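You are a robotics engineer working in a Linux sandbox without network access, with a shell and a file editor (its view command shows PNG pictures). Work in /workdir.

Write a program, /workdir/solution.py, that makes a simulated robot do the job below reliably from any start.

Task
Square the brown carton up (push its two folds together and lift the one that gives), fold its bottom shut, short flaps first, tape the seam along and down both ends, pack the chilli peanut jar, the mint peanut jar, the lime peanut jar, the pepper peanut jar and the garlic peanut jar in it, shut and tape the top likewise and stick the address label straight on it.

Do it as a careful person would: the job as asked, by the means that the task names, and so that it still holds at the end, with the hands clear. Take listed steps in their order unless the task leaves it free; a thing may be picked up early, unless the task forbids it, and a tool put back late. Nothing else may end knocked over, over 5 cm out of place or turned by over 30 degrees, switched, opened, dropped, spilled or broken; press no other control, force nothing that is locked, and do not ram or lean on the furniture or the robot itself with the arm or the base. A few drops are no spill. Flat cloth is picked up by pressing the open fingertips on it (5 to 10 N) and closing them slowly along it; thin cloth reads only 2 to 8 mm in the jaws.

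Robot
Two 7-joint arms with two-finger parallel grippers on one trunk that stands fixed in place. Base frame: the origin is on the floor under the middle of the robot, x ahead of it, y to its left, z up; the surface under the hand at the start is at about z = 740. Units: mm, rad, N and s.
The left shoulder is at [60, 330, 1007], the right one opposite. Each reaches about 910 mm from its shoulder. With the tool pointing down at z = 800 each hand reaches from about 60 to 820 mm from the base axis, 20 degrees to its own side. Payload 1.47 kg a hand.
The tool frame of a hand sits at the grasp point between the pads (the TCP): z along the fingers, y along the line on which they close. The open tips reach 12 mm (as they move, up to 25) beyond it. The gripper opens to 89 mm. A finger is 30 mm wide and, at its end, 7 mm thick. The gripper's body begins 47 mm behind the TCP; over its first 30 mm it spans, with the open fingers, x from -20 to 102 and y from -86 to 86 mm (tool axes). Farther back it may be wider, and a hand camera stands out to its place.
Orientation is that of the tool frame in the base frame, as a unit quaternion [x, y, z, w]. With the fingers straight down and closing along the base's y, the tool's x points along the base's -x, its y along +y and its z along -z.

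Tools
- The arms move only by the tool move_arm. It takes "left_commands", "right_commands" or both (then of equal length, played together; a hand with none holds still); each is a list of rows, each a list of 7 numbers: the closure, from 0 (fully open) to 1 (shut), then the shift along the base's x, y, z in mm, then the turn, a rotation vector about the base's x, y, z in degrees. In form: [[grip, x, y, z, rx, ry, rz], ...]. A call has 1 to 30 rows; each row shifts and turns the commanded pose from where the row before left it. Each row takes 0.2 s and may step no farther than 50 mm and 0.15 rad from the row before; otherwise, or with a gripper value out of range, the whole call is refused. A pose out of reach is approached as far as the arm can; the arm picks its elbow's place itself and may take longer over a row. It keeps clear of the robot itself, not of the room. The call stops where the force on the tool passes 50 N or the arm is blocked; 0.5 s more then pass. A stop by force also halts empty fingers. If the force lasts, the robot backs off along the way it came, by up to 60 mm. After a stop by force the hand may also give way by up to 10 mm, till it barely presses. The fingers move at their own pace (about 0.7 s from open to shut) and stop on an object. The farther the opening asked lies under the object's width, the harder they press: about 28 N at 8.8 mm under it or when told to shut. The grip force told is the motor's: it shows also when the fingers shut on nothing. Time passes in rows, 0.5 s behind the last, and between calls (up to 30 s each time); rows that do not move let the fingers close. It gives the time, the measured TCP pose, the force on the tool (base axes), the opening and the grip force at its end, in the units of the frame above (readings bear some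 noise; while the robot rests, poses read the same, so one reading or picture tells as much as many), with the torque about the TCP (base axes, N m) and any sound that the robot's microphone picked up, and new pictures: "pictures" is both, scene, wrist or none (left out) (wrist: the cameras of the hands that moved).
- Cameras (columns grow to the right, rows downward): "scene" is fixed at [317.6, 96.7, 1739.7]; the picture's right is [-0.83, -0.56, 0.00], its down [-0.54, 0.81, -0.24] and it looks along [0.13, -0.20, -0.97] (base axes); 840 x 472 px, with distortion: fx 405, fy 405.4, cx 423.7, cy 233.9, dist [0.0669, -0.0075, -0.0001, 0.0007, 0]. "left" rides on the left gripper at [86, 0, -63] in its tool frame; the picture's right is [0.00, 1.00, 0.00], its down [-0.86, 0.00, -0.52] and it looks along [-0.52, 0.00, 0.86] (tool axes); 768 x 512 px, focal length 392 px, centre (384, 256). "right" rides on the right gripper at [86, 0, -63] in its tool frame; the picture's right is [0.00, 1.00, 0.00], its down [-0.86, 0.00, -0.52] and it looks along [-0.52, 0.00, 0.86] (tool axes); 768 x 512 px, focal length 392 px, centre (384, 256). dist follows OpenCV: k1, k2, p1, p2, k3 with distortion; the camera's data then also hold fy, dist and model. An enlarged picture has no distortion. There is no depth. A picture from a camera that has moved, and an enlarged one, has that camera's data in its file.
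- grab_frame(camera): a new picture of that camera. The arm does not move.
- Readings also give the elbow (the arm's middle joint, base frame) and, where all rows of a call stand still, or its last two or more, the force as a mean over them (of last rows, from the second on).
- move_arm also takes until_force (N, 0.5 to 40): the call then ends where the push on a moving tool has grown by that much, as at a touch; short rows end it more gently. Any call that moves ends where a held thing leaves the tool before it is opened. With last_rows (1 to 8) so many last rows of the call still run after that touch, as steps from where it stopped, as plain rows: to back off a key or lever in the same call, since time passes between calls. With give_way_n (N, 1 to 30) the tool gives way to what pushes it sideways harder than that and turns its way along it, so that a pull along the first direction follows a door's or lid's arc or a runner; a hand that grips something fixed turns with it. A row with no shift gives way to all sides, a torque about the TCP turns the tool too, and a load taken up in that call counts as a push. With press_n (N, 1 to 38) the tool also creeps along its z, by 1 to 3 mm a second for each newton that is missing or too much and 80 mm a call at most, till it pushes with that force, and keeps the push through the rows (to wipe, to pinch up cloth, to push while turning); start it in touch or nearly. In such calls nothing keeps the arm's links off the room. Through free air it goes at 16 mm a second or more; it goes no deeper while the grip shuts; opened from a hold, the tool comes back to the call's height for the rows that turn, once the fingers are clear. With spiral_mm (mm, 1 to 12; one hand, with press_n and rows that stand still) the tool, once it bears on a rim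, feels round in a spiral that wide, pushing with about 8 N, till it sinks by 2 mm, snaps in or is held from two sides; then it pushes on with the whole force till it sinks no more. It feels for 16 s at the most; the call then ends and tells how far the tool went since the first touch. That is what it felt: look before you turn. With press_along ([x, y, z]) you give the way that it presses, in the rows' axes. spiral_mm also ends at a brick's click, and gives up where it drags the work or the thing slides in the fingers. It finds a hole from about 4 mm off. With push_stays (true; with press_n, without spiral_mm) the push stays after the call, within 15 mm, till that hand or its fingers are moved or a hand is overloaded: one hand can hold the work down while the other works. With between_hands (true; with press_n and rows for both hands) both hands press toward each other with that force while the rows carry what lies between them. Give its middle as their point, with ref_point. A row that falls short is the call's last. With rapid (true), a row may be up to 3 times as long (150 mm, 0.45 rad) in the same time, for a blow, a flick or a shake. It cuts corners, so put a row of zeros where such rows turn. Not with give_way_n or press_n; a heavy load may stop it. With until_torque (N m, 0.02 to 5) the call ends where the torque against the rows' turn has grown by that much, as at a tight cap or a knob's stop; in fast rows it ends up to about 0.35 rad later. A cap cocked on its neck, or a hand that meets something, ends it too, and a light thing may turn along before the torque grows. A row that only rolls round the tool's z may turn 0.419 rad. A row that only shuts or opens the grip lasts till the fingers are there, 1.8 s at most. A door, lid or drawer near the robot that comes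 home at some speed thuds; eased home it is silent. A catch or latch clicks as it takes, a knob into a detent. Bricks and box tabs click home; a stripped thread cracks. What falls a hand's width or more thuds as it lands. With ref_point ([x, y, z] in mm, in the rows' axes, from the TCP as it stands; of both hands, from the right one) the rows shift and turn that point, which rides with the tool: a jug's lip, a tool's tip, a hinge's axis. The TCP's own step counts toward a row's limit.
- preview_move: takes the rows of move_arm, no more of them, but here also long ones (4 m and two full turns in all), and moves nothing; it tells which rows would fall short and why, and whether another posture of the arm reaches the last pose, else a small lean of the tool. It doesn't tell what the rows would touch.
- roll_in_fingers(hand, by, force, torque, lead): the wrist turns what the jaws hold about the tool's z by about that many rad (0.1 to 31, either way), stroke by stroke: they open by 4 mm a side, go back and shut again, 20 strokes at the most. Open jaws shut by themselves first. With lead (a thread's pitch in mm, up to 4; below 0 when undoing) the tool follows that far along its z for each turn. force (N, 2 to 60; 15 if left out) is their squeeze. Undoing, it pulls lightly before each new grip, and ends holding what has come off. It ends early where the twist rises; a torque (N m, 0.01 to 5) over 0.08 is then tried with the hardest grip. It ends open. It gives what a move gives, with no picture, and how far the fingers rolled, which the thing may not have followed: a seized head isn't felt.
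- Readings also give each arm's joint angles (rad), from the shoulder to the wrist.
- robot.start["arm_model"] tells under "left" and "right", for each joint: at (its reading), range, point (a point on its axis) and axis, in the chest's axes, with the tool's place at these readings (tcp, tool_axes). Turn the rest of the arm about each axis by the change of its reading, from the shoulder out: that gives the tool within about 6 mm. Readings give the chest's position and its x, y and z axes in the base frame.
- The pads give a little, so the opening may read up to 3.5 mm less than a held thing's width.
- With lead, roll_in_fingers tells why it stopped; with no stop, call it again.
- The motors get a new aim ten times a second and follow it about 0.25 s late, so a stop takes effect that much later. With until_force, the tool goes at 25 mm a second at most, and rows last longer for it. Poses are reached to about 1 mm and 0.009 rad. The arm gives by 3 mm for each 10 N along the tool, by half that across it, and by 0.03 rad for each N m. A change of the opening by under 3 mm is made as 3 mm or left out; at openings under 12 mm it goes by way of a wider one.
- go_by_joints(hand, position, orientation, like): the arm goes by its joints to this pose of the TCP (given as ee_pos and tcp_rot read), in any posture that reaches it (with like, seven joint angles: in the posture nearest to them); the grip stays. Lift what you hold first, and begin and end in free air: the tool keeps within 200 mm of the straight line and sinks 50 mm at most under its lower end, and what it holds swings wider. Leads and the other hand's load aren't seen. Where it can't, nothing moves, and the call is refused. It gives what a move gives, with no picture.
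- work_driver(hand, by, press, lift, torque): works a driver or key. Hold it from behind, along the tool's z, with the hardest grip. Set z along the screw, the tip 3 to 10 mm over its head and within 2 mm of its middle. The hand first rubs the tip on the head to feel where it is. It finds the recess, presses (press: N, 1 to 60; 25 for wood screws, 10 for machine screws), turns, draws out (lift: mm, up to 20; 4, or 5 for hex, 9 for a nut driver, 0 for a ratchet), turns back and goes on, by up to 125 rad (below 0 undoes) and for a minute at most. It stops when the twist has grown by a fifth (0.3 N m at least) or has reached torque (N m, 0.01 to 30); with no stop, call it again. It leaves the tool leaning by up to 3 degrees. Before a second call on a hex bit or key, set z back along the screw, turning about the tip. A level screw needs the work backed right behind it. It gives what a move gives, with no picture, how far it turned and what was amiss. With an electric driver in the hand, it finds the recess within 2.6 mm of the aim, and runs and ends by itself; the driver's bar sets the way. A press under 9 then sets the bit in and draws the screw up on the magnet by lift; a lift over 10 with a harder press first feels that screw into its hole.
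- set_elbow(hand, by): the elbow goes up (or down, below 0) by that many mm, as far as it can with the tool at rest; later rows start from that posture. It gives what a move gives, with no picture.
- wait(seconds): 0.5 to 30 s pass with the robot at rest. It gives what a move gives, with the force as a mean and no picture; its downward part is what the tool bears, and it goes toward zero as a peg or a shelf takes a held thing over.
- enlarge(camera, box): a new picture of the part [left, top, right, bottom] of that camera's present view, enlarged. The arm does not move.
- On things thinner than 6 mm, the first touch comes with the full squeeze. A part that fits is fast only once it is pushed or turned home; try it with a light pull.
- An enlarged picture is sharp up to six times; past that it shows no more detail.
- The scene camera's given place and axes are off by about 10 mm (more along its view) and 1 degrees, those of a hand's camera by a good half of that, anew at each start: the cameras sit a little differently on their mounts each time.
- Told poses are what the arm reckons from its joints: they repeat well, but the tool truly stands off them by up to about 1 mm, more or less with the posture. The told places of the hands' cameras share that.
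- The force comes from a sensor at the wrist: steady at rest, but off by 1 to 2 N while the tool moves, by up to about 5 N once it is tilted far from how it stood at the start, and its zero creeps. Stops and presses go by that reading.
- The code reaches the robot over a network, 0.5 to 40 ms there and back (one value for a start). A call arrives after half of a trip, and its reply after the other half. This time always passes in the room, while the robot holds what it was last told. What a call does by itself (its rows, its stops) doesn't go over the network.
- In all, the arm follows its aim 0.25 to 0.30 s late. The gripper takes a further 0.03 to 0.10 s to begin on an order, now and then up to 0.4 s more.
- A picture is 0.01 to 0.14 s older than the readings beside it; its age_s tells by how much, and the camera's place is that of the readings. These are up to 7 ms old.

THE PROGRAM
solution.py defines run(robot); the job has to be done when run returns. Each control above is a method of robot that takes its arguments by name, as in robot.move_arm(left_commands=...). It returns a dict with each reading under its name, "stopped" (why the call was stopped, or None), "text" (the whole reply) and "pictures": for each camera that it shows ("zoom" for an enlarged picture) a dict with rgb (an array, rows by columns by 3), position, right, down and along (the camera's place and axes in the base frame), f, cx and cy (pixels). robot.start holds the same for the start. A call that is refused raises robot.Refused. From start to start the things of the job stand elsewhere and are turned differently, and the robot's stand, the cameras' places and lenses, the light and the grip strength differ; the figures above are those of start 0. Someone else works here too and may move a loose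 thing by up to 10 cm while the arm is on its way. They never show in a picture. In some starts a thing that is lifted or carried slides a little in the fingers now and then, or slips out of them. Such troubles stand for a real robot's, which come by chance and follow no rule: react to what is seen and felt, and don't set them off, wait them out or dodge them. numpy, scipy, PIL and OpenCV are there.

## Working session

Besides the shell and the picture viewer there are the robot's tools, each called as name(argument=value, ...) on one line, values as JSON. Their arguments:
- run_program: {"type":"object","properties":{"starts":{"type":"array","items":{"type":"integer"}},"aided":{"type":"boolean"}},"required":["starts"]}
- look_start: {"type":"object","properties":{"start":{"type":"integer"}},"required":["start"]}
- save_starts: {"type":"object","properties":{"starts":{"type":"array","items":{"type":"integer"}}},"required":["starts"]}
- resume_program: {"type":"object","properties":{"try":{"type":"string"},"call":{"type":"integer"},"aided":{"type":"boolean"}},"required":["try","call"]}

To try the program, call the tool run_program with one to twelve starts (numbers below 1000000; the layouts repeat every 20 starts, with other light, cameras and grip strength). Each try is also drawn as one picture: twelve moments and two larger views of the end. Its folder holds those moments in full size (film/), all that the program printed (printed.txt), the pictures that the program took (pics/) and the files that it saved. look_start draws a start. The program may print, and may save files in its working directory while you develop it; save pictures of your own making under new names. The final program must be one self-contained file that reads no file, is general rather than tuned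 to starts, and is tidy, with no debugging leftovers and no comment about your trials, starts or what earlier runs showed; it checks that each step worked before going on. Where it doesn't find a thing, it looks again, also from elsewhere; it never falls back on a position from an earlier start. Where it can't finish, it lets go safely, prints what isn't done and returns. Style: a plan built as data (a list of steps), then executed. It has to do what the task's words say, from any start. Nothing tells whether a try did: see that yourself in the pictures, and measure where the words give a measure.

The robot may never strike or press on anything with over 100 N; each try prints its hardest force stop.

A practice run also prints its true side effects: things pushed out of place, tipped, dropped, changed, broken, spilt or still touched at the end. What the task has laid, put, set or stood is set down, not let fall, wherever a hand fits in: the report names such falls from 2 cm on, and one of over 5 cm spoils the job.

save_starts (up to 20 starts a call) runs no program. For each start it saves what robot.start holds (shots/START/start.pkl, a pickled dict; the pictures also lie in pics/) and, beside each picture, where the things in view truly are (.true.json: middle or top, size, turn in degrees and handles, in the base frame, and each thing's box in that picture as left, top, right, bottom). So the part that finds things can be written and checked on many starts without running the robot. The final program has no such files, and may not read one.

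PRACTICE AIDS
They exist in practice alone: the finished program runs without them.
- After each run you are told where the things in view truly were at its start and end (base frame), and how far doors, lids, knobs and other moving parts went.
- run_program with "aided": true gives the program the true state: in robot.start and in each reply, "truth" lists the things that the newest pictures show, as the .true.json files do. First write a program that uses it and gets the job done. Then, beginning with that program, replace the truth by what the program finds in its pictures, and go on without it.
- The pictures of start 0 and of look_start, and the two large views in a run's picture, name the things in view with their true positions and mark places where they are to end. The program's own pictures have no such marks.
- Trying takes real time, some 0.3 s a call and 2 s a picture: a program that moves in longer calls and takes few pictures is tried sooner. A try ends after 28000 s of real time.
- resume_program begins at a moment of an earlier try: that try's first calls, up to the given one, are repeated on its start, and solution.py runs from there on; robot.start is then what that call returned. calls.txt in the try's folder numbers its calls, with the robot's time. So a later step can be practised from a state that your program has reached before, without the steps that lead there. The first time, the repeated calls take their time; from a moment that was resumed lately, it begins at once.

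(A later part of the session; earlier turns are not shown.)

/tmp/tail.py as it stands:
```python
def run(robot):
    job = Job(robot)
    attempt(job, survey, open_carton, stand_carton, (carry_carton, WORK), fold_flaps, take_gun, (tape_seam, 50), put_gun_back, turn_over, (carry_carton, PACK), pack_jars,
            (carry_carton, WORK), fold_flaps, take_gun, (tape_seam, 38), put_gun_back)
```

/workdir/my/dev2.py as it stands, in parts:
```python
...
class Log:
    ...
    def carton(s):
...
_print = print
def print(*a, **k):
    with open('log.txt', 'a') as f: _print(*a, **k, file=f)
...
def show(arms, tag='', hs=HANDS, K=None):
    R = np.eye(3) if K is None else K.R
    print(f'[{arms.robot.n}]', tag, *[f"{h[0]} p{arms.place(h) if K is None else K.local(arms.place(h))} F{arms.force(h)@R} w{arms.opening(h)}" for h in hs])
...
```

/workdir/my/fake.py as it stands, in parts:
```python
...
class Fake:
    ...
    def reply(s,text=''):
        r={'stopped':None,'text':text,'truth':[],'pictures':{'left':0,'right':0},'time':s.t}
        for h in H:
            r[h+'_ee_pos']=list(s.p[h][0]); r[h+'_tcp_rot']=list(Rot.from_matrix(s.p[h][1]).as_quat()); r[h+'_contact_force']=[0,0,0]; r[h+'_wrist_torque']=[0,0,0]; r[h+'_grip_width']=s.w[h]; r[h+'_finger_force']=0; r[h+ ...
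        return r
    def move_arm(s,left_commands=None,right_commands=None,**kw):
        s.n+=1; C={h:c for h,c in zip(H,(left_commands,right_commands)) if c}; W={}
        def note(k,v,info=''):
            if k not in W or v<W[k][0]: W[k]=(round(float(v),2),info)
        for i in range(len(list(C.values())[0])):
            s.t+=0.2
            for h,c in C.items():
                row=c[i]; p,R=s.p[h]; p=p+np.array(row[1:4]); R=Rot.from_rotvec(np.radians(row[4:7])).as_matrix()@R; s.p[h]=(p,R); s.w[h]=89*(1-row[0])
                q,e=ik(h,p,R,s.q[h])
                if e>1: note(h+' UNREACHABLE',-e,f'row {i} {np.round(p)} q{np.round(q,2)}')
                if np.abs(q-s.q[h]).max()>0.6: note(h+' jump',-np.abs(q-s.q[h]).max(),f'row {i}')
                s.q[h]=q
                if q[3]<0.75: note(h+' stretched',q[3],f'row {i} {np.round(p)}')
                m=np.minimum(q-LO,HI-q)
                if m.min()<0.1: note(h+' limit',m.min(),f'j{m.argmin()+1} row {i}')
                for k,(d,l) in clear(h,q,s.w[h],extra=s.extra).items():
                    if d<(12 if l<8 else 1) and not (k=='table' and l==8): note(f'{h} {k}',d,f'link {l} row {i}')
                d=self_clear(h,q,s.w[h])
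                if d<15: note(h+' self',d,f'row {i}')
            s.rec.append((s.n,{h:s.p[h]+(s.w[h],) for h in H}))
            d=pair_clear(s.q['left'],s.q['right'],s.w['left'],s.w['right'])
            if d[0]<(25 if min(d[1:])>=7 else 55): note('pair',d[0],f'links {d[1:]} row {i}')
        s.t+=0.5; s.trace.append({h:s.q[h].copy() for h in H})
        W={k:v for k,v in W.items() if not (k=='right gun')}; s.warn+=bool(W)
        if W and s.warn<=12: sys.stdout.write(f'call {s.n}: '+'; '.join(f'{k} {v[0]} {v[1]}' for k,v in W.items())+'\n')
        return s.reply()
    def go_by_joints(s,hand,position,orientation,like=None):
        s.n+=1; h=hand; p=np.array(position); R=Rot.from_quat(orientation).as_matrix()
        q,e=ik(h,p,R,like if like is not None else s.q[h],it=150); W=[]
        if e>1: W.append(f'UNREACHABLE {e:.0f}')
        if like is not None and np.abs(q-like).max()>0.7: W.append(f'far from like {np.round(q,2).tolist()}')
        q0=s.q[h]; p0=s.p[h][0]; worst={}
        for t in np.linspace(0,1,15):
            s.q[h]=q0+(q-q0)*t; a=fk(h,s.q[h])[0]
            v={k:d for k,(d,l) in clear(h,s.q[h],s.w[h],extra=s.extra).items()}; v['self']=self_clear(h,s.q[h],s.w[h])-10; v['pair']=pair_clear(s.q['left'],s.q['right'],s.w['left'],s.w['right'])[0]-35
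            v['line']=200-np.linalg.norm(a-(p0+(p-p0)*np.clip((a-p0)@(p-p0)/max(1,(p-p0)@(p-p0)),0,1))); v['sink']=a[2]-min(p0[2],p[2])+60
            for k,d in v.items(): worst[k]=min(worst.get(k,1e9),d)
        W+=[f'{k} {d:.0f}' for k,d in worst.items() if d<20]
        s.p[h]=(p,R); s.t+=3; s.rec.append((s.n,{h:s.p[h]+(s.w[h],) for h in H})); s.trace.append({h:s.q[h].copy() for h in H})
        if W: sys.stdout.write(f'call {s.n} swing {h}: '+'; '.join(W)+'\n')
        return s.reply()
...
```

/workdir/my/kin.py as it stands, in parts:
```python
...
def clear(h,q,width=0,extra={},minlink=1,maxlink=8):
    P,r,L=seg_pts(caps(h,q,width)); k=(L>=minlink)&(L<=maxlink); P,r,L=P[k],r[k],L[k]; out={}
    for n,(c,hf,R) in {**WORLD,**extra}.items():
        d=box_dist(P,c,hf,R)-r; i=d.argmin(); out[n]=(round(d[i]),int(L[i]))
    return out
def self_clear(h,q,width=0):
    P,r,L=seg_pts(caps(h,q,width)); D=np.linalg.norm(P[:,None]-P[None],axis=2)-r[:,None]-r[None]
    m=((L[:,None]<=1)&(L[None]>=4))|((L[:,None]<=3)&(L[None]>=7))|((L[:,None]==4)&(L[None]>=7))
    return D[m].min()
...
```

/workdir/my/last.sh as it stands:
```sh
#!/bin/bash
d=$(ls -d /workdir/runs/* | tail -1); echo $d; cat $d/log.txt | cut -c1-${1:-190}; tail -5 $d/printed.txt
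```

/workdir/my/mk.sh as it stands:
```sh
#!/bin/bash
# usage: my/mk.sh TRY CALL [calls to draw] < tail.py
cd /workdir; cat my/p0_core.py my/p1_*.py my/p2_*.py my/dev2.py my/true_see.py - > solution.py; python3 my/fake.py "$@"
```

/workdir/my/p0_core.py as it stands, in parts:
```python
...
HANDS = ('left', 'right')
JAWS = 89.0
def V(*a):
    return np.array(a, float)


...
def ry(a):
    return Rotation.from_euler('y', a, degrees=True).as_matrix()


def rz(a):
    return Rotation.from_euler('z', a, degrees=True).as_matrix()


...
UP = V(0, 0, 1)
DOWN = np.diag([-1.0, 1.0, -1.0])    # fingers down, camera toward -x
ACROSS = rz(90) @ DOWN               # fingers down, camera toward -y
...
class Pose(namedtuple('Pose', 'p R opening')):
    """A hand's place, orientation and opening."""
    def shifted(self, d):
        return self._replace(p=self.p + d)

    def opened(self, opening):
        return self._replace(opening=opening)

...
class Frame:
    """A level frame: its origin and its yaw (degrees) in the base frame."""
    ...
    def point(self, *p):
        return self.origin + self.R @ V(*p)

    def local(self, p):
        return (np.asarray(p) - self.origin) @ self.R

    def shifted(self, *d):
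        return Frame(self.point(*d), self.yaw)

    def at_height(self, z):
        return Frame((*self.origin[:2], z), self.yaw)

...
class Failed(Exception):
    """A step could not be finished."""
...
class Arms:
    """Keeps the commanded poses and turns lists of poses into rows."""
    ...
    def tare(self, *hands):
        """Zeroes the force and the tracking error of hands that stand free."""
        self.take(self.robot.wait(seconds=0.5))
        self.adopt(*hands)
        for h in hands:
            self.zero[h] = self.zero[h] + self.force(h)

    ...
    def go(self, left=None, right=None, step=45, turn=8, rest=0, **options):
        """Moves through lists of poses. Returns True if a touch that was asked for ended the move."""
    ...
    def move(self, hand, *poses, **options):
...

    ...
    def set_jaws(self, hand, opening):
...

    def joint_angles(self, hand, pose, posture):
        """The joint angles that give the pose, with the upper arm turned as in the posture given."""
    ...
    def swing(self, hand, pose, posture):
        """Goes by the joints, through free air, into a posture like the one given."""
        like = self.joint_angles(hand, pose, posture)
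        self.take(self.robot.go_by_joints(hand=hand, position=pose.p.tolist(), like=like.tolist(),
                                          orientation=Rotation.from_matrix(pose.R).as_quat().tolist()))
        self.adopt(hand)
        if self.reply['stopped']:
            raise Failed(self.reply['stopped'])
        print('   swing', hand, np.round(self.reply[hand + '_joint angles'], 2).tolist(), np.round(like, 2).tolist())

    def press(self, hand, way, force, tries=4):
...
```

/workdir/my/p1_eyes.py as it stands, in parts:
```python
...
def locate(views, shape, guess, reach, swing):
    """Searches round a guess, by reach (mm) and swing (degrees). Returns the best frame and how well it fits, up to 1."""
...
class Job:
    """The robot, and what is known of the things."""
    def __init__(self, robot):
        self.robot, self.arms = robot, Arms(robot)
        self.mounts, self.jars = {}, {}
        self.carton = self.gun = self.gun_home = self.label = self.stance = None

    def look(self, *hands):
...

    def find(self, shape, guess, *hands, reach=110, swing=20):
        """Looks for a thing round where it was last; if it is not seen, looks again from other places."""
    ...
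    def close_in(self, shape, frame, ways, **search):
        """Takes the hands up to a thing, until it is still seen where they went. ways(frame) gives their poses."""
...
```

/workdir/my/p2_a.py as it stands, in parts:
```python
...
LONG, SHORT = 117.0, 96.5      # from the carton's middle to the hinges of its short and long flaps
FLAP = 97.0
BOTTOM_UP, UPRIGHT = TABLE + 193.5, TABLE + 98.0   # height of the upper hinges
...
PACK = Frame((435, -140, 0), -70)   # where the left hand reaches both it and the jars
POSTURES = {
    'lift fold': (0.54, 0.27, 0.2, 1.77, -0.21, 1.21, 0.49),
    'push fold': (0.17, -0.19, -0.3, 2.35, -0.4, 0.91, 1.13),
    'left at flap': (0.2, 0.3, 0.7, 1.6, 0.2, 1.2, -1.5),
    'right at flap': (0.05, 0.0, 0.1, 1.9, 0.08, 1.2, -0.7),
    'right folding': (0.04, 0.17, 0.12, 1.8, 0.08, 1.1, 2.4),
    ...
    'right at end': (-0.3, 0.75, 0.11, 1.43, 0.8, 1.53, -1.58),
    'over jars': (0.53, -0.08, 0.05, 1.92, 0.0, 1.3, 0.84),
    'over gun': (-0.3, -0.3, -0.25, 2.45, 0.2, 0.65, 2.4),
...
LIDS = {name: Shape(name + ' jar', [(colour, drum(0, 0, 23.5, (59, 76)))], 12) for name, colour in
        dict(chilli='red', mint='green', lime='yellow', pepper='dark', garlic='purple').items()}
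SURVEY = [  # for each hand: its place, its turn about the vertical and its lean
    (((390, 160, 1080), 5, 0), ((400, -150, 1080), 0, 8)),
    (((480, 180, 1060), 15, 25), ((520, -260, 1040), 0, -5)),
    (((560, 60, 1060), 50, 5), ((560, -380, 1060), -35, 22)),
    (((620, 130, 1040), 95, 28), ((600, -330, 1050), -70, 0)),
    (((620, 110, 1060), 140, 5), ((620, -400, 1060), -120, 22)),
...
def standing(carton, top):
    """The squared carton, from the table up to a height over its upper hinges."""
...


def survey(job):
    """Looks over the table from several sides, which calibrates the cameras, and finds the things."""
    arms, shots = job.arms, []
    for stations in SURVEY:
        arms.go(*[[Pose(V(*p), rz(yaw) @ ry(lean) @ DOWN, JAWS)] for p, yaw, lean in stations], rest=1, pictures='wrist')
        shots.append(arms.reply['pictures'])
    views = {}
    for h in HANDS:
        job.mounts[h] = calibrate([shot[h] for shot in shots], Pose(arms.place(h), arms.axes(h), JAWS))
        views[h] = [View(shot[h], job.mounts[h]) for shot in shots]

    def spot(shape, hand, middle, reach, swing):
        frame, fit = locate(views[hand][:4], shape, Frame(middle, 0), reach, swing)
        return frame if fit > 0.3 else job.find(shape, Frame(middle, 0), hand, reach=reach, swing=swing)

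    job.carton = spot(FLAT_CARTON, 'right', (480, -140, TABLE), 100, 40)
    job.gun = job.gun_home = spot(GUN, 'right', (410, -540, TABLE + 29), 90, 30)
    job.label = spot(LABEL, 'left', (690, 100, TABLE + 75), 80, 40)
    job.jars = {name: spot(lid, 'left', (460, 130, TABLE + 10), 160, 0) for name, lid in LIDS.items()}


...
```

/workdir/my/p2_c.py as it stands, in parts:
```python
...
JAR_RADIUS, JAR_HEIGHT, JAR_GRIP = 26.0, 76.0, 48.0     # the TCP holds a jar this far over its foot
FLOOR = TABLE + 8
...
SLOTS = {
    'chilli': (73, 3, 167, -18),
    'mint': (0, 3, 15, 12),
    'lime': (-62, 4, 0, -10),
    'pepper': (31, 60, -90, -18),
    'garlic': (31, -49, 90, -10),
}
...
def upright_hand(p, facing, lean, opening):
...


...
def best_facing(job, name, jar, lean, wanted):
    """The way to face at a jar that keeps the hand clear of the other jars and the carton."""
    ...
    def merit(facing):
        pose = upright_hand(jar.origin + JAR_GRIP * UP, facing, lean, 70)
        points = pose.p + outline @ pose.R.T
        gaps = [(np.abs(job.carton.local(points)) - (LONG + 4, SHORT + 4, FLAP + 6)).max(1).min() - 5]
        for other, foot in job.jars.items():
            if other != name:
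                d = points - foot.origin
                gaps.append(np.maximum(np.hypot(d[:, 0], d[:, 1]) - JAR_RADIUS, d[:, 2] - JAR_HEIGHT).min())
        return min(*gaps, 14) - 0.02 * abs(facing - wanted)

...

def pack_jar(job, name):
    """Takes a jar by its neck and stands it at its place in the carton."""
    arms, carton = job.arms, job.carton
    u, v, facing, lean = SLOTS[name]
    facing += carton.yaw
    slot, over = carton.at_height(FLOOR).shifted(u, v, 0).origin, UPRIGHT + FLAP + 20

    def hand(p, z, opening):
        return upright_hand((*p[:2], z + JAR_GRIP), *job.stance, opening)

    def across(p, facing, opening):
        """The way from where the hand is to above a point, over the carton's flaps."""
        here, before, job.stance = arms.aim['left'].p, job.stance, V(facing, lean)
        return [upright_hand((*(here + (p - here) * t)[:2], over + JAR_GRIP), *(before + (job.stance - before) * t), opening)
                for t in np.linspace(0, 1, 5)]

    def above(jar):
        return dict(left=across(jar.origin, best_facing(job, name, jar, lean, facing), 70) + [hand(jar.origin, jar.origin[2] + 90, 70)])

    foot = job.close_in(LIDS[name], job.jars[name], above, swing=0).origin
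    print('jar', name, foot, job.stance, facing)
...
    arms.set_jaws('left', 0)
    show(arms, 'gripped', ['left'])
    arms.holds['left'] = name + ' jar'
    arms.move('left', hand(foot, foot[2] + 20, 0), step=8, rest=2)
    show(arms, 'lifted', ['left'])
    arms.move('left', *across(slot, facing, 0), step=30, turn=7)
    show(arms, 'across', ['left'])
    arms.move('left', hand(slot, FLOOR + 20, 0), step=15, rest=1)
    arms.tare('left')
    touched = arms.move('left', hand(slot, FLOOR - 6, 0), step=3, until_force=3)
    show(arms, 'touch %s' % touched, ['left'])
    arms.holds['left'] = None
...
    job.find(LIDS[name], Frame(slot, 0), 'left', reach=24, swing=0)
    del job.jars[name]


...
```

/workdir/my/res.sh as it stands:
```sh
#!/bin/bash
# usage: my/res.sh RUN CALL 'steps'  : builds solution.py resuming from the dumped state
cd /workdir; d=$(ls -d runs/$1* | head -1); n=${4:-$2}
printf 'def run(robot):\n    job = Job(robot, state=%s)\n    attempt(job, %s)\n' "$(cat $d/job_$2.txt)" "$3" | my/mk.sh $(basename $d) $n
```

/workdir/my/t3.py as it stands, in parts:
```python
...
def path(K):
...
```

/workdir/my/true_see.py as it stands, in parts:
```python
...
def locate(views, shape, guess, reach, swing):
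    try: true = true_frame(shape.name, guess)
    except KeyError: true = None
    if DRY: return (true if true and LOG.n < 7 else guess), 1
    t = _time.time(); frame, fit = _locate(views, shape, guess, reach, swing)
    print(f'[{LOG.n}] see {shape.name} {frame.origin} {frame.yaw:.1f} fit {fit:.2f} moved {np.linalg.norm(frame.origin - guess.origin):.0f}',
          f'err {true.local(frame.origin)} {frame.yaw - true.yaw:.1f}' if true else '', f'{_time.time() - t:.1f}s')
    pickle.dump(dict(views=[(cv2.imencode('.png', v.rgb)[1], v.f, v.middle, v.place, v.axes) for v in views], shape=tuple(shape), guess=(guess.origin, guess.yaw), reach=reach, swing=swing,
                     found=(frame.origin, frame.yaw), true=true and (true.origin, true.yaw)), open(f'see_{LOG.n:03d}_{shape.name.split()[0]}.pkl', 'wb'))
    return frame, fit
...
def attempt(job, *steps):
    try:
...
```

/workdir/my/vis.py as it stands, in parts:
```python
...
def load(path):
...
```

```bash
cd /workdir; sed -i "s/'garlic': (31, -49, 90, -10)/'garlic': (31, -49, 90, -11)/" my/p2_c.py; sed -i 's/if W and s.warn<=12/if W and s.warn<=120/' my/fake.py; cat > /tmp/tail2.py <<'E'
def run(robot):
    job = Job(robot)
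    survey(job); job.carton = PACK.at_height(UPRIGHT)
    job.arms.swing('right', Pose(V(470,-370,1040), DOWN, 0), POSTURES['right at flap'])
    job.arms.swing('left', Pose(V(395,-30,1010), rz(-70)@ACROSS, 0), (0.0, 0.26, 0.77, 1.68, 0.16, 1.44, -2.07))
    attempt(job, pack_jars)
E
for s in 0 1 5 8 9 11 13 14 16; do echo == $s; my/mk.sh $s 0 < /tmp/tail2.py | grep -v "swing\|dry ok" | sed 's/left jars[^;]*;\?//' | grep "left\|right\|pair" | cut -c1-150 | head -5; grep facing /tmp/dry/log.txt | awk '{printf "%s %d %s; ",$2,$4,$5}'; echo; done
```

```text
== 0
call 8: right limit 0.01 j7 row 0
call 10: left wall 7.0 link 3 row 13
call 16:  left wall 5.0 link 3 row 6
call 55:  left feeder 8.0 link 7 row 7
call 56:  left feeder 8.0 link 7 row 0
chilli 105 9.0; mint -15 9.9; lime -180 11.8; pepper 15 9.7; garlic 15 13.9; 
== 1
call 1: left wall 9.0 link 3 row 0
call 3: right jump -0.81 row 1
call 8: right limit 0.01 j7 row 0
call 10: left wall 6.0 link 3 row 13
call 16:  left wall 3.0 link 3 row 6
chilli 105 13.8; mint -15 13.2; lime -180 11.8; pepper 15 10.4; garlic 15 13.9; 
== 5
call 8: right limit 0.01 j7 row 0
call 10: left wall -47.0 link 3 row 25
call 11: left wall -14.0 link 3 row 0
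call 14: left wall -9.0 link 3 row 0; 
call 17:  left wall -45.0 link 3 row 6
chilli -165 8.8; mint -15 11.8; lime -120 13.0; pepper 30 9.0; garlic 15 13.9; 
== 8
call 3: right jump -0.88 row 1
call 8: right limit 0.01 j7 row 0
call 10: left wall -77.0 link 3 row 29
call 11: left wall -74.0 link 3 row 0
call 14: left wall -38.0 link 3 row 0; 
chilli -180 8.5; mint 0 12.9; lime -120 12.8; pepper 105 8.7; garlic 15 13.9; 
== 9
call 3: right limit 0.1 j7 row 3
call 8: right limit 0.01 j7 row 0
call 10: left wall -35.0 link 3 row 25
call 11: left wall -2.0 link 3 row 0
call 14: left wall 3.0 link 3 row 0; 
chilli -165 8.8; mint -15 9.0; lime -120 13.0; pepper 30 9.6; garlic 15 13.9; 
== 11
call 1: left wall 10.0 link 3 row 0
call 3: right limit 0.09 j7 row 3
call 8: right limit 0.01 j7 row 0
call 10: left wall 1.0 link 3 row 13
call 16:  left wall -1.0 link 3 row 6
chilli 105 13.6; mint -15 13.2; lime -180 11.8; pepper 105 7.1; garlic 15 13.9; 
== 13
call 1: left wall 8.0 link 3 row 0
call 3: right jump -0.6 row 1
call 8: right limit 0.01 j7 row 0
call 10: left wall -32.0 link 3 row 25
call 11: left wall 1.0 link 3 row 0
chilli -165 8.8; mint -15 6.4; lime -120 12.5; pepper 30 10.2; garlic 15 13.9; 
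== 14
call 8: right limit 0.01 j7 row 0
call 10: left wall -58.0 link 3 row 25
call 11: left wall -26.0 link 3 row 0
call 14: left wall -21.0 link 3 row 0; 
call 17:  left wall -57.0 link 3 row 6
chilli -165 8.7; mint 0 12.9; lime -120 13.0; pepper 105 8.7; garlic 15 13.9; 
== 16
call 8: right limit 0.01 j7 row 0
call 10: left wall -39.0 link 3 row 25
call 11: left wall -6.0 link 3 row 0
call 14: left wall -1.0 link 3 row 0; 
call 17:  left wall -37.0 link 3 row 6
chilli -165 8.7; mint -15 11.5; lime -120 13.0; pepper 15 9.5; garlic 15 13.9; 
```

```bash
cd /workdir; cat > /tmp/tail3.py <<'E'
def run(robot):
    job = Job(robot)
    survey(job)
    _print(np.round(FAKE.start['right_joint angles'],2)); [_print(np.round(t['right'],2).tolist(), np.round(t['left'],2).tolist()) for t in FAKE.trace]
E
for s in 1 8 11; do my/mk.sh $s 0 < /tmp/tail3.py; done; grep -n "WORLD" my/kin.py | head -3; sed -n 30,54p my/kin.py
```

```text
call 1: left wall 9.0 link 3 row 0
call 3: right jump -0.81 row 1
[ 1.5 -0.3 -0.9  2.  -0.2  1.3 -2.5]
[1.47, -0.35, -0.85, 1.92, -0.18, 1.57, -2.46] [0.51, -0.36, -0.02, 2.08, -0.01, 1.43, -2.57]
[1.42, -0.31, -1.12, 1.97, -0.32, 1.24, -2.74] [0.39, 0.22, -0.2, 1.49, 0.24, 1.83, -2.67]
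[2.38, -0.56, -2.24, 1.2, -0.18, 1.88, -2.44] [0.61, 0.35, -0.19, 1.33, 0.15, 1.5, -1.86]
[2.44, -0.3, -2.3, 1.53, -0.22, 1.41, -1.77] [0.42, 0.29, -0.29, 1.56, 0.59, 1.24, -1.52]
[2.23, -0.25, -2.4, 1.61, 0.21, 1.23, -1.3] [0.66, 0.4, -0.4, 1.3, 0.19, 1.39, -0.43]
dry ok 5 calls 9 s {'left': array([ 0.7,  0.4, -0.4,  1.3,  0.2,  1.4, -0.4]), 'right': array([ 2.2, -0.2, -2.4,  1.6,  0.2,  1.2, -1.3])}
call 3: right jump -0.88 row 1
[ 1.5 -0.3 -0.9  2.  -0.2  1.4 -2.5]
[1.47, -0.35, -0.85, 1.92, -0.17, 1.57, -2.47] [0.42, -0.36, 0.04, 2.08, 0.02, 1.43, -2.59]
[1.42, -0.31, -1.12, 1.97, -0.32, 1.24, -2.74] [0.32, 0.22, -0.11, 1.49, 0.22, 1.82, -2.66]
[2.4, -0.54, -2.29, 1.2, -0.16, 1.87, -2.46] [0.54, 0.35, -0.1, 1.33, 0.12, 1.49, -1.84]
[2.48, -0.28, -2.35, 1.54, -0.2, 1.41, -1.78] [0.35, 0.28, -0.2, 1.57, 0.57, 1.22, -1.51]
[2.28, -0.24, -2.46, 1.61, 0.22, 1.23, -1.31] [0.59, 0.39, -0.31, 1.3, 0.15, 1.39, -0.41]
dry ok 5 calls 9 s {'left': array([ 0.6,  0.4, -0.3,  1.3,  0.1,  1.4, -0.4]), 'right': array([ 2.3, -0.2, -2.5,  1.6,  0.2,  1.2, -1.3])}
call 1: left wall 10.0 link 3 row 0
call 3: right limit 0.09 j7 row 3
[ 1.  -0.4 -0.3  2.1 -0.1  1.4 -2.4]
[0.97, -0.24, -0.45, 1.92, -0.03, 1.56, -2.61] [0.44, -0.36, 0.03, 2.08, 0.01, 1.43, -2.59]
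[0.85, -0.15, -0.65, 1.98, -0.12, 1.2, -2.9] [0.34, 0.22, -0.13, 1.49, 0.23, 1.83, -2.66]
[0.36, 0.54, -0.85, 1.17, 0.48, 1.96, -2.91] [0.55, 0.35, -0.12, 1.33, 0.13, 1.49, -1.84]
[0.86, 0.37, -1.06, 1.53, 0.32, 1.43, -2.14] [0.36, 0.28, -0.22, 1.57, 0.57, 1.23, -1.51]
[0.65, 0.38, -1.14, 1.56, 0.74, 1.43, -1.62] [0.61, 0.39, -0.33, 1.3, 0.16, 1.39, -0.41]
dry ok 5 calls 9 s {'left': array([ 0.6,  0.4, -0.3,  1.3,  0.2,  1.4, -0.4]), 'right': array([ 0.7,  0.4, -1.1,  1.6,  0.7,  1.4, -1.6])}
65:WORLD={'table':((650,-400,640),(355,950,100),np.eye(3)),'jars':((460,120,783),(135,80,43),np.eye(3)),'feeder':((705,95,777),(65,85,38),np.eye(3)),
69:    for n,(c,hf,R) in {**WORLD,**extra}.items():
            if k: dq+=w*((np.eye(7)-Ji@Jw)@(k*((pref if pref is not None else (LO+HI)/2)-q)))
            bad=((q+dq<LO)|(q+dq>HI))&(w>0)
            if not bad.any(): break
            w[bad]=0
        q=np.clip(q+dq,LO,HI)
    a,B,_J,_F=fk(h,q)
    return q,np.linalg.norm(p-a)+300*np.linalg.norm(Rot.from_matrix(R@B.T).as_rotvec())
# link, from, to, radius (zero pose coordinates)
CAPS=[(0,(0,0,-267),(0,0,0),50),(1,(0,0,0),(0,-90,0),50),(1,(0,-90,0),(0,-75,70),48),(1,(0,-75,70),(0,0,130),46),(1,(0,0,130),(0,0,200),46),
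      (2,(0,0,200),(52.5,0,293),47),(3,(52.5,0,293),(52.5,80,293),46),(3,(52.5,80,293),(-25,40,370),45),(3,(-25,40,370),(-25,0,400),43),(3,(-25,0,400),(-25,0,480),42),
      (4,(-25,0,480),(-25,70,550),32),(4,(-25,70,550),(-25,82,635.5),34),(5,(-25,70,635.5),(-25,-10,635.5),39),(5,(-25,-5,635.5),(-101,0,630),39),(5,(-101,0,630),(-101,0,725),38)]
HAND=[((0,-17,-130),(0,17,-130),33),((0,-25,-70),(0,25,-70),27),((0,-22,-100),(0,22,-100),30),((95,0,-78),(95,0,-78),22),((90,0,-80),(35,0,-125),8),((-42,0,-95),(-42,0,-110),17)]
def caps(h,q,width=0):
    mirror=h=='right'
    p,R,J,F=fk(h,q);out=[]
    m=np.array([1,-1 if mirror else 1,1])
    for l,a,b,r in CAPS:
        Q,t=F[l]; out.append((Q@(m*a)+t,Q@(m*b)+t,r,l))
    for a,b,r in HAND: out.append((R@np.array(a,float)+p,R@np.array(b,float)+p,r,7))
    e=12+12.5*np.sqrt(max(0,1-(width/89)**2))
    for s in (1,-1):
        for x in (-9,9): out.append((R@np.array([x,s*(width/2+5),e-6])+p,R@np.array([x,s*(width/2+7),e-50])+p,6,8))
        out.append((R@np.array([0,s*(width/2+9),e-50])+p,R@np.array([0,s*(44+width*0.38),-40-width*0.35])+p,9,8))
    return out
```

```bash
cd /workdir; python3 - <<'E'
s=open('my/p2_a.py').read()
s=s.replace("""    (((390, 160, 1080), 5, 0), ((400, -150, 1080), 0, 8)),
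    (((480, 180, 1060), 15, 25), ((520, -260, 1040), 0, -5)),
    (((560, 60, 1060), 50, 5), ((560, -380, 1060), -35, 22)),""","""    (((390, 160, 1080), 5, 0), ((400, -150, 1080), -5, 8)),
    (((480, 180, 1060), 15, 25), ((520, -260, 1040), -15, -5)),
    (((560, 60, 1060), 50, 5), ((560, -380, 1060), -45, 22)),""")
s=s.replace("""    'lift fold':""","""    'left looking': (0.15, -0.4, 0.3, 2.08, 0.12, 1.45, -2.55),
    'right looking': (0.4, -0.25, 0.1, 1.92, 0.02, 1.56, -2.55),
    'lift fold':""")
s=s.replace("""    for stations in SURVEY:
        arms.go(*[[Pose(V(*p), rz(yaw) @ ry(lean) @ DOWN, JAWS)] for p, yaw, lean in stations], rest=1, pictures='wrist')
""","""    stations = [{h: Pose(V(*p), rz(yaw) @ ry(lean) @ DOWN, JAWS) for h, (p, yaw, lean) in zip(HANDS, pair)} for pair in SURVEY]
    for h in HANDS:
        arms.swing(h, stations[0][h], POSTURES[h + ' looking'])
    for poses in stations:
        arms.go(**{h: [pose] for h, pose in poses.items()}, rest=2, pictures='wrist')
""")
s=s.replace("'over jars': (0.53, -0.08, 0.05, 1.92, 0.0, 1.3, 0.84)","'over jars': (-0.05, -0.1, 0.65, 1.92, 0.05, 1.3, 0.84)")
open('my/p2_a.py','w').write(s)
s=open('my/true_see.py').read()
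s=s.replace("LOG.n < 7","LOG.n < 9")
open('my/true_see.py','w').write(s)
E
for s in 1 8; do my/mk.sh $s 0 < /tmp/tail3.py; done; for s in 0 1 5 8 9 11 13 14 16; do echo == $s; my/mk.sh $s 0 < /tmp/tail2.py | grep -v "swing\|dry ok" | sed 's/left jars[^;]*;\?//' | grep "left\|right\|pair" | cut -c1-150 | head -5; grep facing /tmp/dry/log.txt | awk '{printf "%s %d %s; ",$2,$4,$5}'; echo; done
```

```text
call 1 swing left: wall 3
[ 1.5 -0.3 -0.9  2.  -0.2  1.3 -2.5]
[1.47, -0.3, -0.89, 2.04, -0.24, 1.3, -2.48] [0.1, -0.38, 0.3, 2.08, 0.11, 1.43, -2.69]
[0.33, -0.22, 0.1, 1.93, 0.09, 1.55, -2.64] [0.1, -0.38, 0.3, 2.08, 0.11, 1.43, -2.69]
[0.33, -0.22, 0.1, 1.93, 0.09, 1.55, -2.64] [0.1, -0.38, 0.3, 2.08, 0.11, 1.43, -2.69]
[0.2, -0.11, -0.03, 1.97, -0.04, 1.2, -2.7] [0.03, 0.22, 0.23, 1.49, 0.17, 1.81, -2.61]
[-0.05, 0.39, -0.22, 1.26, 0.28, 1.84, -2.59] [0.28, 0.35, 0.24, 1.33, 0.0, 1.49, -1.77]
[0.2, 0.22, -0.24, 1.54, 0.05, 1.39, -1.95] [0.06, 0.28, 0.14, 1.58, 0.47, 1.19, -1.45]
[0.04, 0.21, -0.36, 1.59, 0.47, 1.3, -1.46] [0.34, 0.38, 0.03, 1.3, 0.02, 1.38, -0.33]
dry ok 7 calls 15 s {'left': array([ 0.3,  0.4,  0. ,  1.3,  0. ,  1.4, -0.3]), 'right': array([ 0. ,  0.2, -0.4,  1.6,  0.5,  1.3, -1.5])}
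call 1 swing left: wall 6
[ 1.5 -0.3 -0.9  2.  -0.2  1.4 -2.5]
[1.46, -0.32, -0.87, 1.99, -0.25, 1.37, -2.47] [0.1, -0.38, 0.3, 2.08, 0.11, 1.43, -2.69]
[0.33, -0.22, 0.1, 1.93, 0.09, 1.55, -2.64] [0.1, -0.38, 0.3, 2.08, 0.11, 1.43, -2.69]
[0.33, -0.22, 0.1, 1.93, 0.09, 1.55, -2.64] [0.1, -0.38, 0.3, 2.08, 0.11, 1.43, -2.69]
[0.2, -0.11, -0.03, 1.97, -0.04, 1.2, -2.7] [0.03, 0.22, 0.23, 1.49, 0.17, 1.81, -2.61]
[-0.05, 0.39, -0.22, 1.26, 0.28, 1.84, -2.59] [0.28, 0.35, 0.24, 1.33, 0.0, 1.49, -1.77]
[0.2, 0.22, -0.23, 1.54, 0.05, 1.39, -1.95] [0.06, 0.28, 0.14, 1.58, 0.47, 1.19, -1.45]
[0.04, 0.21, -0.36, 1.59, 0.47, 1.3, -1.46] [0.34, 0.38, 0.03, 1.3, 0.02, 1.38, -0.33]
dry ok 7 calls 15 s {'left': array([ 0.3,  0.4,  0. ,  1.3,  0. ,  1.4, -0.3]), 'right': array([ 0. ,  0.2, -0.4,  1.6,  0.5,  1.3, -1.5])}
== 0
call 10: right limit 0.01 j7 row 0
call 26: left wall -40.0 link 3 row 16
call 29: left wall -7.0 link 3 row 0; 
call 32:  left wall -34.0 link 3 row 6
call 40: left wall -109.0 link 3 row 20
chilli 105 9.0; mint -15 9.9; lime -180 11.8; pepper 15 9.7; garlic 15 13.9; 
== 1
call 10: right limit 0.01 j7 row 0
call 26: left wall -57.0 link 3 row 16
call 29: left wall -26.0 link 3 row 0; 
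call 32:  left wall -50.0 link 3 row 6
call 40: left wall -116.0 link 3 row 20
chilli 105 13.8; mint -15 13.2; lime -180 11.8; pepper 15 10.4; garlic 15 13.9; 
== 5
call 10: right limit 0.01 j7 row 0
chilli -165 8.8; mint -15 11.8; lime -120 13.0; pepper 30 9.0; garlic 15 13.9; 
== 8
call 10: right limit 0.01 j7 row 0
call 12: left wall -16.0 link 3 row 29
call 13: left wall -13.0 link 3 row 0
call 19:  left wall -17.0 link 3 row 6
call 63: left stretched 0.7 row 3 [ 495.  -77. 1003.]
chilli -180 8.5; mint 0 12.9; lime -120 12.8; pepper 105 8.7; garlic 15 13.9; 
== 9
call 10: right limit 0.01 j7 row 0
chilli -165 8.8; mint -15 9.0; lime -120 13.0; pepper 30 9.6; garlic 15 13.9; 
== 11
call 10: right limit 0.01 j7 row 0
call 26: left wall -67.0 link 3 row 17
call 29: left wall -48.0 link 3 row 0; 
call 30:  left wall -6.0 link 3 row 0
call 31:  left wall -13.0 link 3 row 2
chilli 105 13.6; mint -15 13.2; lime -180 11.8; pepper 105 7.1; garlic 15 13.9; 
== 13
call 10: right limit 0.01 j7 row 0
chilli -165 8.8; mint -15 6.4; lime -120 12.5; pepper 30 10.2; garlic 15 13.9; 
== 14
call 10: right limit 0.01 j7 row 0
call 12: left wall 1.0 link 3 row 25
call 19:  left wall 2.0 link 3 row 6
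call 63: left stretched 0.71 row 3 [ 495.  -76. 1003.]
chilli -165 8.7; mint 0 12.9; lime -120 13.0; pepper 105 8.7; garlic 15 13.9; 
== 16
call 10: right limit 0.01 j7 row 0
call 59:  left feeder 11.0 link 7 row 7
call 60:  left feeder 11.0 link 7 row 0
chilli -165 8.7; mint -15 11.5; lime -120 13.0; pepper 15 9.5; garlic 15 13.9; 
```

```bash
cd /workdir; cat > /tmp/s8.py <<'E'
exec(open('/workdir/my/vis.py').read())
sys.path.insert(0,'/workdir/my'); import kin
st=pickle.load(open('/workdir/shots/15/start.pkl','rb'))
class Rb: start=st
A=Arms(Rb)
for j3 in (0.5,0.8,1.1):
  for (x,y,l) in ((343,166,-18),(387,189,-18),(389,74,12),(466,175,-10),(560,166,-11),(457,-208,-18),(435,-140,12),(502,-148,-18),(400,-186,-11)):
    o=[]
    for f in range(-180,106,30):
        w=[]
        for z in (798,1020):
            P=upright_hand((x,y,z),f,l,70); q=A.joint_angles('left',P,V(-0.05,-0.1,j3,1.92,0.05,1.3,0.84+np.radians(f-15)))
            e=np.linalg.norm(kin.fk('left',q)[0]-P.p)
            w.append(min(kin.clear('left',q,70)['wall'][0],kin.self_clear('left',q,70),-99 if e>8 else 999))
        o.append(int(min(w)))
    print(j3,(x,y,l),o)
E
python3 /tmp/s8.py
```

```text
0.5 (343, 166, -18) [68, 57, 59, 65, 69, 69, 64, 61, 63, 68]
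0.5 (387, 189, -18) [64, 67, 69, 69, 68, 59, 50, 46, 50, 58]
0.5 (389, 74, 12) [74, 70, 69, 69, 67, 65, 65, 69, 76, 82]
0.5 (466, 175, -10) [51, 54, 57, 58, 55, 50, 44, 41, 41, 44]
0.5 (560, 166, -11) [36, 43, 50, 53, 52, 47, 38, 30, 26, 26]
0.5 (457, -208, -18) [84, 88, -99, -99, -99, -99, -99, 86, 91, 92]
0.5 (435, -140, 12) [83, 86, 91, 92, 85, 83, 84, 88, 93, 90]
0.5 (502, -148, -18) [84, 87, 91, -99, -99, -99, -99, 85, 89, 94]
0.5 (400, -186, -11) [84, 89, 94, 89, 85, 83, 84, 87, 92, 91]
0.8 (343, 166, -18) [48, 71, 85, 83, 73, 62, 57, 61, 74, 59]
0.8 (387, 189, -18) [65, 79, 73, 65, 53, 41, 32, 34, 48, 66]
0.8 (389, 74, 12) [64, 61, 64, 71, 76, 75, 78, 83, 86, 85]
0.8 (466, 175, -10) [33, 35, 35, 33, 27, 21, 14, 12, 15, 22]
0.8 (560, 166, -11) [-1, 8, 15, 19, 18, 12, 2, -8, -14, -14]
0.8 (457, -208, -18) [85, 88, -99, -99, -99, -99, -99, 87, 92, 90]
0.8 (435, -140, 12) [84, 87, 92, 90, 84, 83, 84, 89, 93, 89]
0.8 (502, -148, -18) [84, 88, 92, -99, -99, -99, -99, 86, 91, 91]
0.8 (400, -186, -11) [85, 89, 93, 88, 84, 83, 84, 88, 93, 88]
1.1 (343, 166, -18) [30, 53, 80, 84, 61, 45, 44, 62, 71, 31]
1.1 (387, 189, -18) [48, 68, 78, 50, 26, 7, 0, 11, 43, 65]
1.1 (389, 74, 12) [25, 23, 33, 49, 57, 56, 59, 60, 58, 53]
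1.1 (466, 175, -10) [0, 1, -2, -7, -15, -24, -31, -35, -30, -19]
1.1 (560, 166, -11) [-47, -35, -24, -17, -16, -21, -33, -47, -59, -64]
1.1 (457, -208, -18) [85, 89, -99, -99, -99, -99, -99, 87, 94, 88]
1.1 (435, -140, 12) [84, 88, 93, 88, 83, 83, 85, 90, 92, 88]
1.1 (502, -148, -18) [85, 89, 92, -99, -99, -99, -99, 86, 92, 89]
1.1 (400, -186, -11) [85, 90, 92, 87, 84, 83, 84, 89, 93, 87]
```

```bash
cd /workdir; python3 - <<'E'
s=open('my/p2_c.py').read()
a=s.index("def pack_jar(job")
s=s[:a]+'''def pack_jar(job, name):
    """Takes a jar from above and stands it at its place in the carton."""
    arms, (u, v, turn, lean), over = job.arms, SLOTS[name], UPRIGHT + FLAP + 35
    facing = None

    def hand(p, z, opening):
        return upright_hand((*p[:2], z + JAR_GRIP), facing, lean, opening)

    def swing_over(p):
        arms.swing('left', hand(p, over, 0), POSTURES['over jars'] + np.radians(facing) * np.eye(7)[6])

    def above(jar):
        nonlocal facing
        facing = best_facing(job, name, jar, lean, job.carton.yaw + turn)
        if facing is None or True:
            arms.move('left', arms.aim['left'].shifted((over + JAR_GRIP - arms.aim['left'].p[2]) * UP).opened(70))
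            swing_over(jar.origin)
        return dict(left=[hand(jar.origin, jar.origin[2] + 90, 70)])

    foot = job.close_in(LIDS[name], job.jars[name], above, swing=0).origin
    print('jar', name, foot, facing)
    arms.move('left', hand(foot, foot[2] + 60, 70), hand(foot, foot[2], 70), step=12, rest=1)
    arms.set_jaws('left', 0)
    show(arms, 'gripped', ['left'])
    arms.holds['left'] = name + ' jar'
    arms.move('left', hand(foot, foot[2] + 20, 0), step=8, rest=2)
    show(arms, 'lifted', ['left'])
    arms.move('left', hand(foot, over, 0), step=30)
    facing, slot = job.carton.yaw + turn, job.carton.at_height(FLOOR).point(u, v, 0)
    swing_over(slot)
    show(arms, 'across', ['left'])
    locate(job.look('left'), standing(job.carton, FLAP), job.carton, 60, 10)
    arms.move('left', hand(slot, over, 0), hand(slot, FLOOR + 24, 0), step=15, rest=1)
    arms.tare('left')
    touched = arms.move('left', hand(slot, FLOOR - 6, 0), step=3, until_force=3)
    show(arms, 'touch %s' % touched, ['left'])
    arms.holds['left'] = None
    arms.set_jaws('left', 60)
    arms.move('left', hand(slot, FLOOR + 60, 60), step=10)
    arms.move('left', hand(slot, over, 60), step=25, rest=1)
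    job.find(LIDS[name], Frame(slot, 0), 'left', reach=24, swing=0)
    del job.jars[name]


def pack_jars(job):
    arms = job.arms
    arms.move('right', arms.aim['right'].shifted(V(0, -120, 30)))
    for name in SLOTS:
        pack_jar(job, name)
'''
open('my/p2_c.py','w').write(s)
s=open('my/p2_a.py').read()
s=s.replace("'over jars': (-0.05, -0.1, 0.65, 1.92, 0.05, 1.3, 0.84)","'over jars': (0.15, -0.1, 0.45, 1.92, 0.05, 1.3, 0.58)")
open('my/p2_a.py','w').write(s)
s=open('my/p1_eyes.py').read()
s=s.replace("self.label = self.stance = None","self.label = None")
open('my/p1_eyes.py','w').write(s)
s=open('my/p0_core.py').read()
s=s.replace("""        if self.reply['stopped']:
            raise Failed(self.reply['stopped'])
        print('   swing', hand, np.round(self.reply[hand + '_joint angles'], 2).tolist(), np.round(like, 2).tolist())
""","""        if self.reply['stopped']:
            raise (Slipped if 'held thing left' in self.reply['stopped'] else Failed)(self.reply['stopped'])
""")
open('my/p0_core.py','w').write(s)
s=open('my/fake.py').read()
s=s.replace("v['sink']=a[2]-min(p0[2],p[2])+60","v['sink']=a[2]-min(p0[2],p[2])+35")
open('my/fake.py','w').write(s)
E
sed -i "s/job.arms.swing('right', Pose(V(470,-370,1040), DOWN, 0)/job.arms.swing('right', Pose(V(470,-370,1040), rz(-120)@DOWN, 0)/" /tmp/tail2.py
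for s in 0 1 5 8 9 11 13 14 16; do echo == $s; my/mk.sh $s 0 < /tmp/tail2.py | grep -v "dry ok" | sed 's/left jars[^;]*;\?//' | grep "left\|right\|pair" | cut -c1-150 | head -6; done; my/res.sh 060 57 'pack_jars, (carry_carton, WORK), fold_flaps, take_gun, (tape_seam, 38), put_gun_back' 184 | grep -v "left jars"
```

```text
== 0
call 1 swing left: wall 14
call 70:  left feeder 8.0 link 7 row 7
call 71:  left feeder 8.0 link 7 row 0
== 1
call 1 swing left: wall 3
== 5
call 1 swing left: wall 13
== 8
call 1 swing left: wall 6
== 9
call 1 swing left: wall 5
== 11
call 1 swing left: wall 1
== 13
call 1 swing left: wall 3
== 14
call 1 swing left: wall 15
== 16
call 1 swing left: wall 7
call 70:  left feeder 11.0 link 7 row 7
call 71:  left feeder 11.0 link 7 row 0
call 92 swing left: pair 18
call 111: pair 6.0 links (8, 8) row 8
call 112: pair 23.0 links (8, 8) row 0
call 166: right self 11.98 row 11
call 167: right self 8.07 row 4
call 168: right self 9.42 row 0
dry ok 179 calls 290 s {'left': array([-0.4,  0.3,  0.7,  1.8,  0.5,  1.4, -2.1]), 'right': array([-0.1, -0.4, -0.5,  2.5,  0.2,  0.6,  2.4])}
```

```bash
cd /workdir; python3 - <<'E'
s=open('my/p2_c.py').read()
s=s.replace("""        gaps = [(np.abs(job.carton.local(points)) - (LONG + 4, SHORT + 4, FLAP + 6)).max(1).min() - 5]
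""","""        gaps = [(np.abs(frame.local(points)) - size).max(1).min() - 5
                for frame, size in ((job.carton, (LONG + 4, SHORT + 4, FLAP + 6)), (job.label.shifted(15, 0, -40), (75, 80, 42)))]
""")
open('my/p2_c.py','w').write(s)
E
my/res.sh 060 57 'pack_jars, (carry_carton, WORK), fold_flaps, take_gun, (tape_seam, 38), put_gun_back' 184 | grep -v "left jars"; grep facing /tmp/dry/log.txt
```

```text
call 92 swing left: pair 18
call 111: pair 6.0 links (8, 8) row 8
call 112: pair 23.0 links (8, 8) row 0
call 166: right self 11.98 row 11
call 167: right self 8.07 row 4
call 168: right self 9.42 row 0
dry ok 179 calls 290 s {'left': array([-0.4,  0.3,  0.7,  1.8,  0.5,  1.4, -2.1]), 'right': array([-0.1, -0.4, -0.5,  2.5,  0.2,  0.6,  2.4])}
   facing chilli 95.44976242189729 -180 8.5
   facing mint -56.55023757810271 -15 10.5
   facing lime -71.55023757810271 -120 13.0
   facing pepper -161.55023757810272 105 8.7
   facing garlic 18.44976242189729 15 11.9
```

resume_program(try="060_start16", call=184, aided=true)

```text
start 16: the program ran to its end; ended at 471 s after 76 calls; force stops 0; side effects: none; picture: runs/063_start16/film.png
truly, at the start (base frame, mm): brown carton middle [475.0, -125.0, 742.0], turned -90.0 degrees; chilli peanut jar middle [373.0, 166.0, 788.0], turned -99.0 degrees; brown carton inside top [430.0, -125.0, 838.0], turned -90.0 degrees; mint peanut jar middle [419.0, 74.0, 788.0], turned -90.0 degrees; lime peanut jar middle [465.0, 166.0, 788.0], turned -81.0 degrees; pepper peanut jar middle [511.0, 74.0, 788.0], turned -99.0 degrees; garlic peanut jar middle [557.0, 166.0, 788.0], turned -90.0 degrees; address label middle [669.0, 85.0, 815.0], turned -90.0 degrees; brown carton left bottom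 flap middle [380.0, -105.0, 749.0], turned to 0.0 degrees (shut 90.0, open 0.0); brown carton front bottom flap middle [376.0, -125.0, 742.0], turned to 0.0 degrees (shut 90.0, open 0.0); brown carton left wall middle [475.0, -105.0, 749.0], turned to 2.0 degrees (shut 90.0, open 0.0); jar board middle [465.0, 120.0, 745.0], turned -90.0 degrees; brown carton left top flap middle [570.0, -105.0, 749.0], turned to 0.0 degrees (shut 90.0, open 0.0); brown carton front top flap middle [574.0, -125.0, 742.0], turned to 0.0 degrees (shut 90.0, open 0.0); brown carton back bottom flap middle [376.0, -315.0, 752.0], turned to 0.0 degrees (shut 90.0, open 0.0); brown carton back wall middle [475.0, -315.0, 752.0], turned to 178.0 degrees (shut 90.0, open 0.0)
truly, at the end (base frame, mm): brown carton middle [344.0, -174.0, 792.0], turned 109.0 degrees; chilli peanut jar middle [461.0, -211.0, 785.0], turned 176.0 degrees; mint peanut jar middle [436.0, -138.0, 785.0], turned -132.0 degrees; lime peanut jar middle [418.0, -76.0, 785.0], turned -33.0 degrees; pepper peanut jar middle [511.0, 74.0, 788.0], turned -99.0 degrees; garlic peanut jar middle [557.0, 166.0, 788.0], turned -90.0 degrees; address label middle [669.0, 85.0, 815.0], turned -90.0 degrees; brown carton left top flap middle [472.0, -250.0, 887.0], turned to 0.3 degrees (shut 90.0, open 0.0); brown carton right top flap middle [397.0, -29.0, 887.0], turned to 0.0 degrees (shut 90.0, open 0.0); brown carton left wall middle [472.0, -250.0, 792.0], turned to 88.0 degrees (shut 90.0, open 0.0); brown carton front top flap middle [345.0, -173.0, 891.0], turned to 1.2 degrees (shut 90.0, open 0.0); brown carton back top flap middle [525.0, -106.0, 891.0], turned to 1.1 degrees (shut 90.0, open 0.0); brown carton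 right wall middle [397.0, -29.0, 792.0], turned to 88.0 degrees (shut 90.0, open 0.0); red tape gun middle [507.0, -532.0, 769.0], turned 0.0 degrees; brown carton left bottom flap middle [455.0, -205.0, 746.0], turned to 89.8 degrees (shut 90.0, open 0.0); brown carton back wall middle [525.0, -106.0, 792.0], turned to 92.0 degrees (shut 90.0, open 0.0)
truly, parts that move: brown carton left bottom flap turns from 90 (shut) to 0 (open) degrees: 0 at the start, 0 to 89.9 on the way, 89.8 at the end; brown carton front bottom flap turns from 90 (shut) to 0 (open) degrees: 0 at the start, 0 to 90.1 on the way, 90.1 at the end; brown carton left wall turns from 90 (shut) to 0 (open) degrees: 2 at the start, 2 to 88 on the way, 88 at the end; brown carton left top flap turns from 90 (shut) to 0 (open) degrees: 0 at the start, 0 to 0.3 on the way, 0.3 at the end; brown carton front top flap turns from 90 (shut) to 0 (open) degrees: 0 at the start, 0 to 1.2 on the way, 1.2 at the end; brown carton back bottom flap turns from 90 (shut) to 0 (open) degrees: 0 at the start, 0 to 90.1 on the way, 90.1 at the end; brown carton back wall turns from 90 (shut) to 0 (open) degrees: 178 at the start, 92 to 178 on the way, 92 at the end; brown carton right top flap turns from 90 (shut) to 0 (open) degrees: 0 at the start, 0 to 0 on the way, 0 at the end
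```

```bash
cd /workdir; my/last.sh 150
```

```text
/workdir/runs/063_start16
   facing chilli 95.44976242189729 -180 8.5
[6] see chilli jar [369.9 165.4 750. ] 0.0 fit 0.97 moved 4 err [-3.1 -0.6  0. ] 0.0 0.2s
jar chilli [369.9 165.4 750. ] -180
[8] gripped l p[369.8 166.2 797.3] F[ 0.3 -0.2  0.2] w51.1
[9] lifted l p[369.8 165.3 817.9] F[ 0.  -0.1 -1. ] w51.1
[11] across l p[ 460.4 -208.1 1017.5] F[ 0.3 -0.3 -1.1] w51.1
[12] see carton [ 430.7 -135.8  838. ] -71.1 fit 0.93 moved 5 err [-5.2 -2.2  0. ] -0.1 0.1s
   [15 move_arm] stopped in row 10 (left hand): touch
[15] touch True l p[ 460.1 -208.7  800.9] F[-0.2  0.2  0.8] w51.1
[19] see chilli jar [ 459.6 -210.6  748. ] 0.0 fit 0.85 moved 3 err [-1.4  0.4  1. ] 0.0 0.1s
   facing mint -56.55023757810271 -15 10.5
[24] see mint jar [419.9  72.9 750. ] 0.0 fit 0.96 moved 1 err [ 0.9 -1.1  0. ] 0.0 0.1s
jar mint [419.9  72.9 750. ] -15
[26] gripped l p[419.6  72.8 797.4] F[ 0.3  0.  -0. ] w52.2
[27] lifted l p[419.7  73.1 817.8] F[ 0.2  0.3 -1. ] w52.2
[29] across l p[ 437.1 -137.7 1018.6] F[ 0.3 -0.  -1.4] w52.2
[30] see carton [ 433.4 -141.1  838. ] -71.2 fit 0.59 moved 1 err [ 0.7 -1.4  0. ] -0.2 0.1s
   [33 move_arm] stopped in row 10 (left hand): touch
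[33] touch True l p[ 436.2 -139.5  794.5] F[-0.  -0.4  0.9] w52.2
[37] see mint jar [ 435.6 -139.4  748. ] 0.0 fit 0.90 moved 1 err [-0.4 -1.4  1. ] 0.0 0.1s
   facing lime -71.55023757810271 -120 13.0
[42] see lime jar [463.  162.9 750. ] 0.0 fit 0.94 moved 2 err [-2.  -3.1  0. ] 0.0 0.1s
jar lime [463.  162.9 750. ] -120
[44] gripped l p[462.5 162.8 798.5] F[-0.1 -0.3  0.1] w52.2
[45] lifted l p[462.8 162.9 818.6] F[-0.1 -0.2 -0.8] w52.2
[47] across l p[ 418.7  -79.9 1017.5] F[ 0.1 -0.  -1. ] w52.2
[48] see carton [ 434.6 -143.   838. ] -71.3 fit 0.89 moved 3 err [ 2.8 -0.9  0. ] -0.3 0.1s
   [51 move_arm] stopped in row 11 (left hand): touch
[51] touch True l p[417.8 -79.5 795.8] F[-0.6 -0.3  1. ] w52.2
[55] see lime jar [417.  -77.1 748. ] 0.0 fit 0.78 moved 3 err [-1.  -1.1  1. ] 0.0 0.1s
   facing pepper -161.55023757810272 105 8.7
[60] see pepper jar [571.7 114.9 750. ] 0.0 fit 0.12 moved 75 err [60.7 40.9  0. ] 0.0 0.2s
[62] see pepper jar [615.6 154.1 750. ] 0.0 fit 0.20 moved 133 err [104.6  80.1   0. ] 0.0 0.2s
[64] see pepper jar [613.4 153.8 750. ] 0.0 fit 0.10 moved 131 err [102.4  79.8   0. ] 0.0 0.2s
[66] see pepper jar [316.6  92.4 750. ] 0.0 fit 0.63 moved 195 err [-194.4   18.4    0. ] 0.0 0.2s
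   facing pepper -161.55023757810272 -165 13.9
[71] see pepper jar [316.4  20.8 750. ] 0.0 fit -0.39 moved 72 err [-194.6  -53.2    0. ] 0.0 0.1s
[73] see pepper jar [202.1  80.7 750. ] 0.0 fit 0.92 moved 115 err [-308.9    6.7    0. ] 0.0 0.2s
   facing pepper -161.55023757810272 -165 13.9
   [75 go_by_joints] the left forearm leant on something, up to 49 N | stopped (left hand): the arm was blocked (forearm on something outside)
FAILED stopped (left hand): the arm was blocked (forearm on something outside); the commanded pose is now the measured one
[75]  l p[ 214.4   77.3 1017.8] F[-0.2 -0.1  0.2] w69.9 r p[ 474.6 -368.9 1038.4] F[-0.1  0.1 -0. ] w55.9
   q [0.53, -0.78, 0.52, 2.49, 0.12, 1.29, -1.99] [-0.12, -0.32, -0.0, 2.19, 0.07, 1.14, -0.51]
   [76] carton [344, -174, 792] yaw 109 tilt 90 in [436, -143, 748]  Lb=90 Bt=1 Ft=1 Lt=0 Rt=0 Lw=88 Rw=88
```

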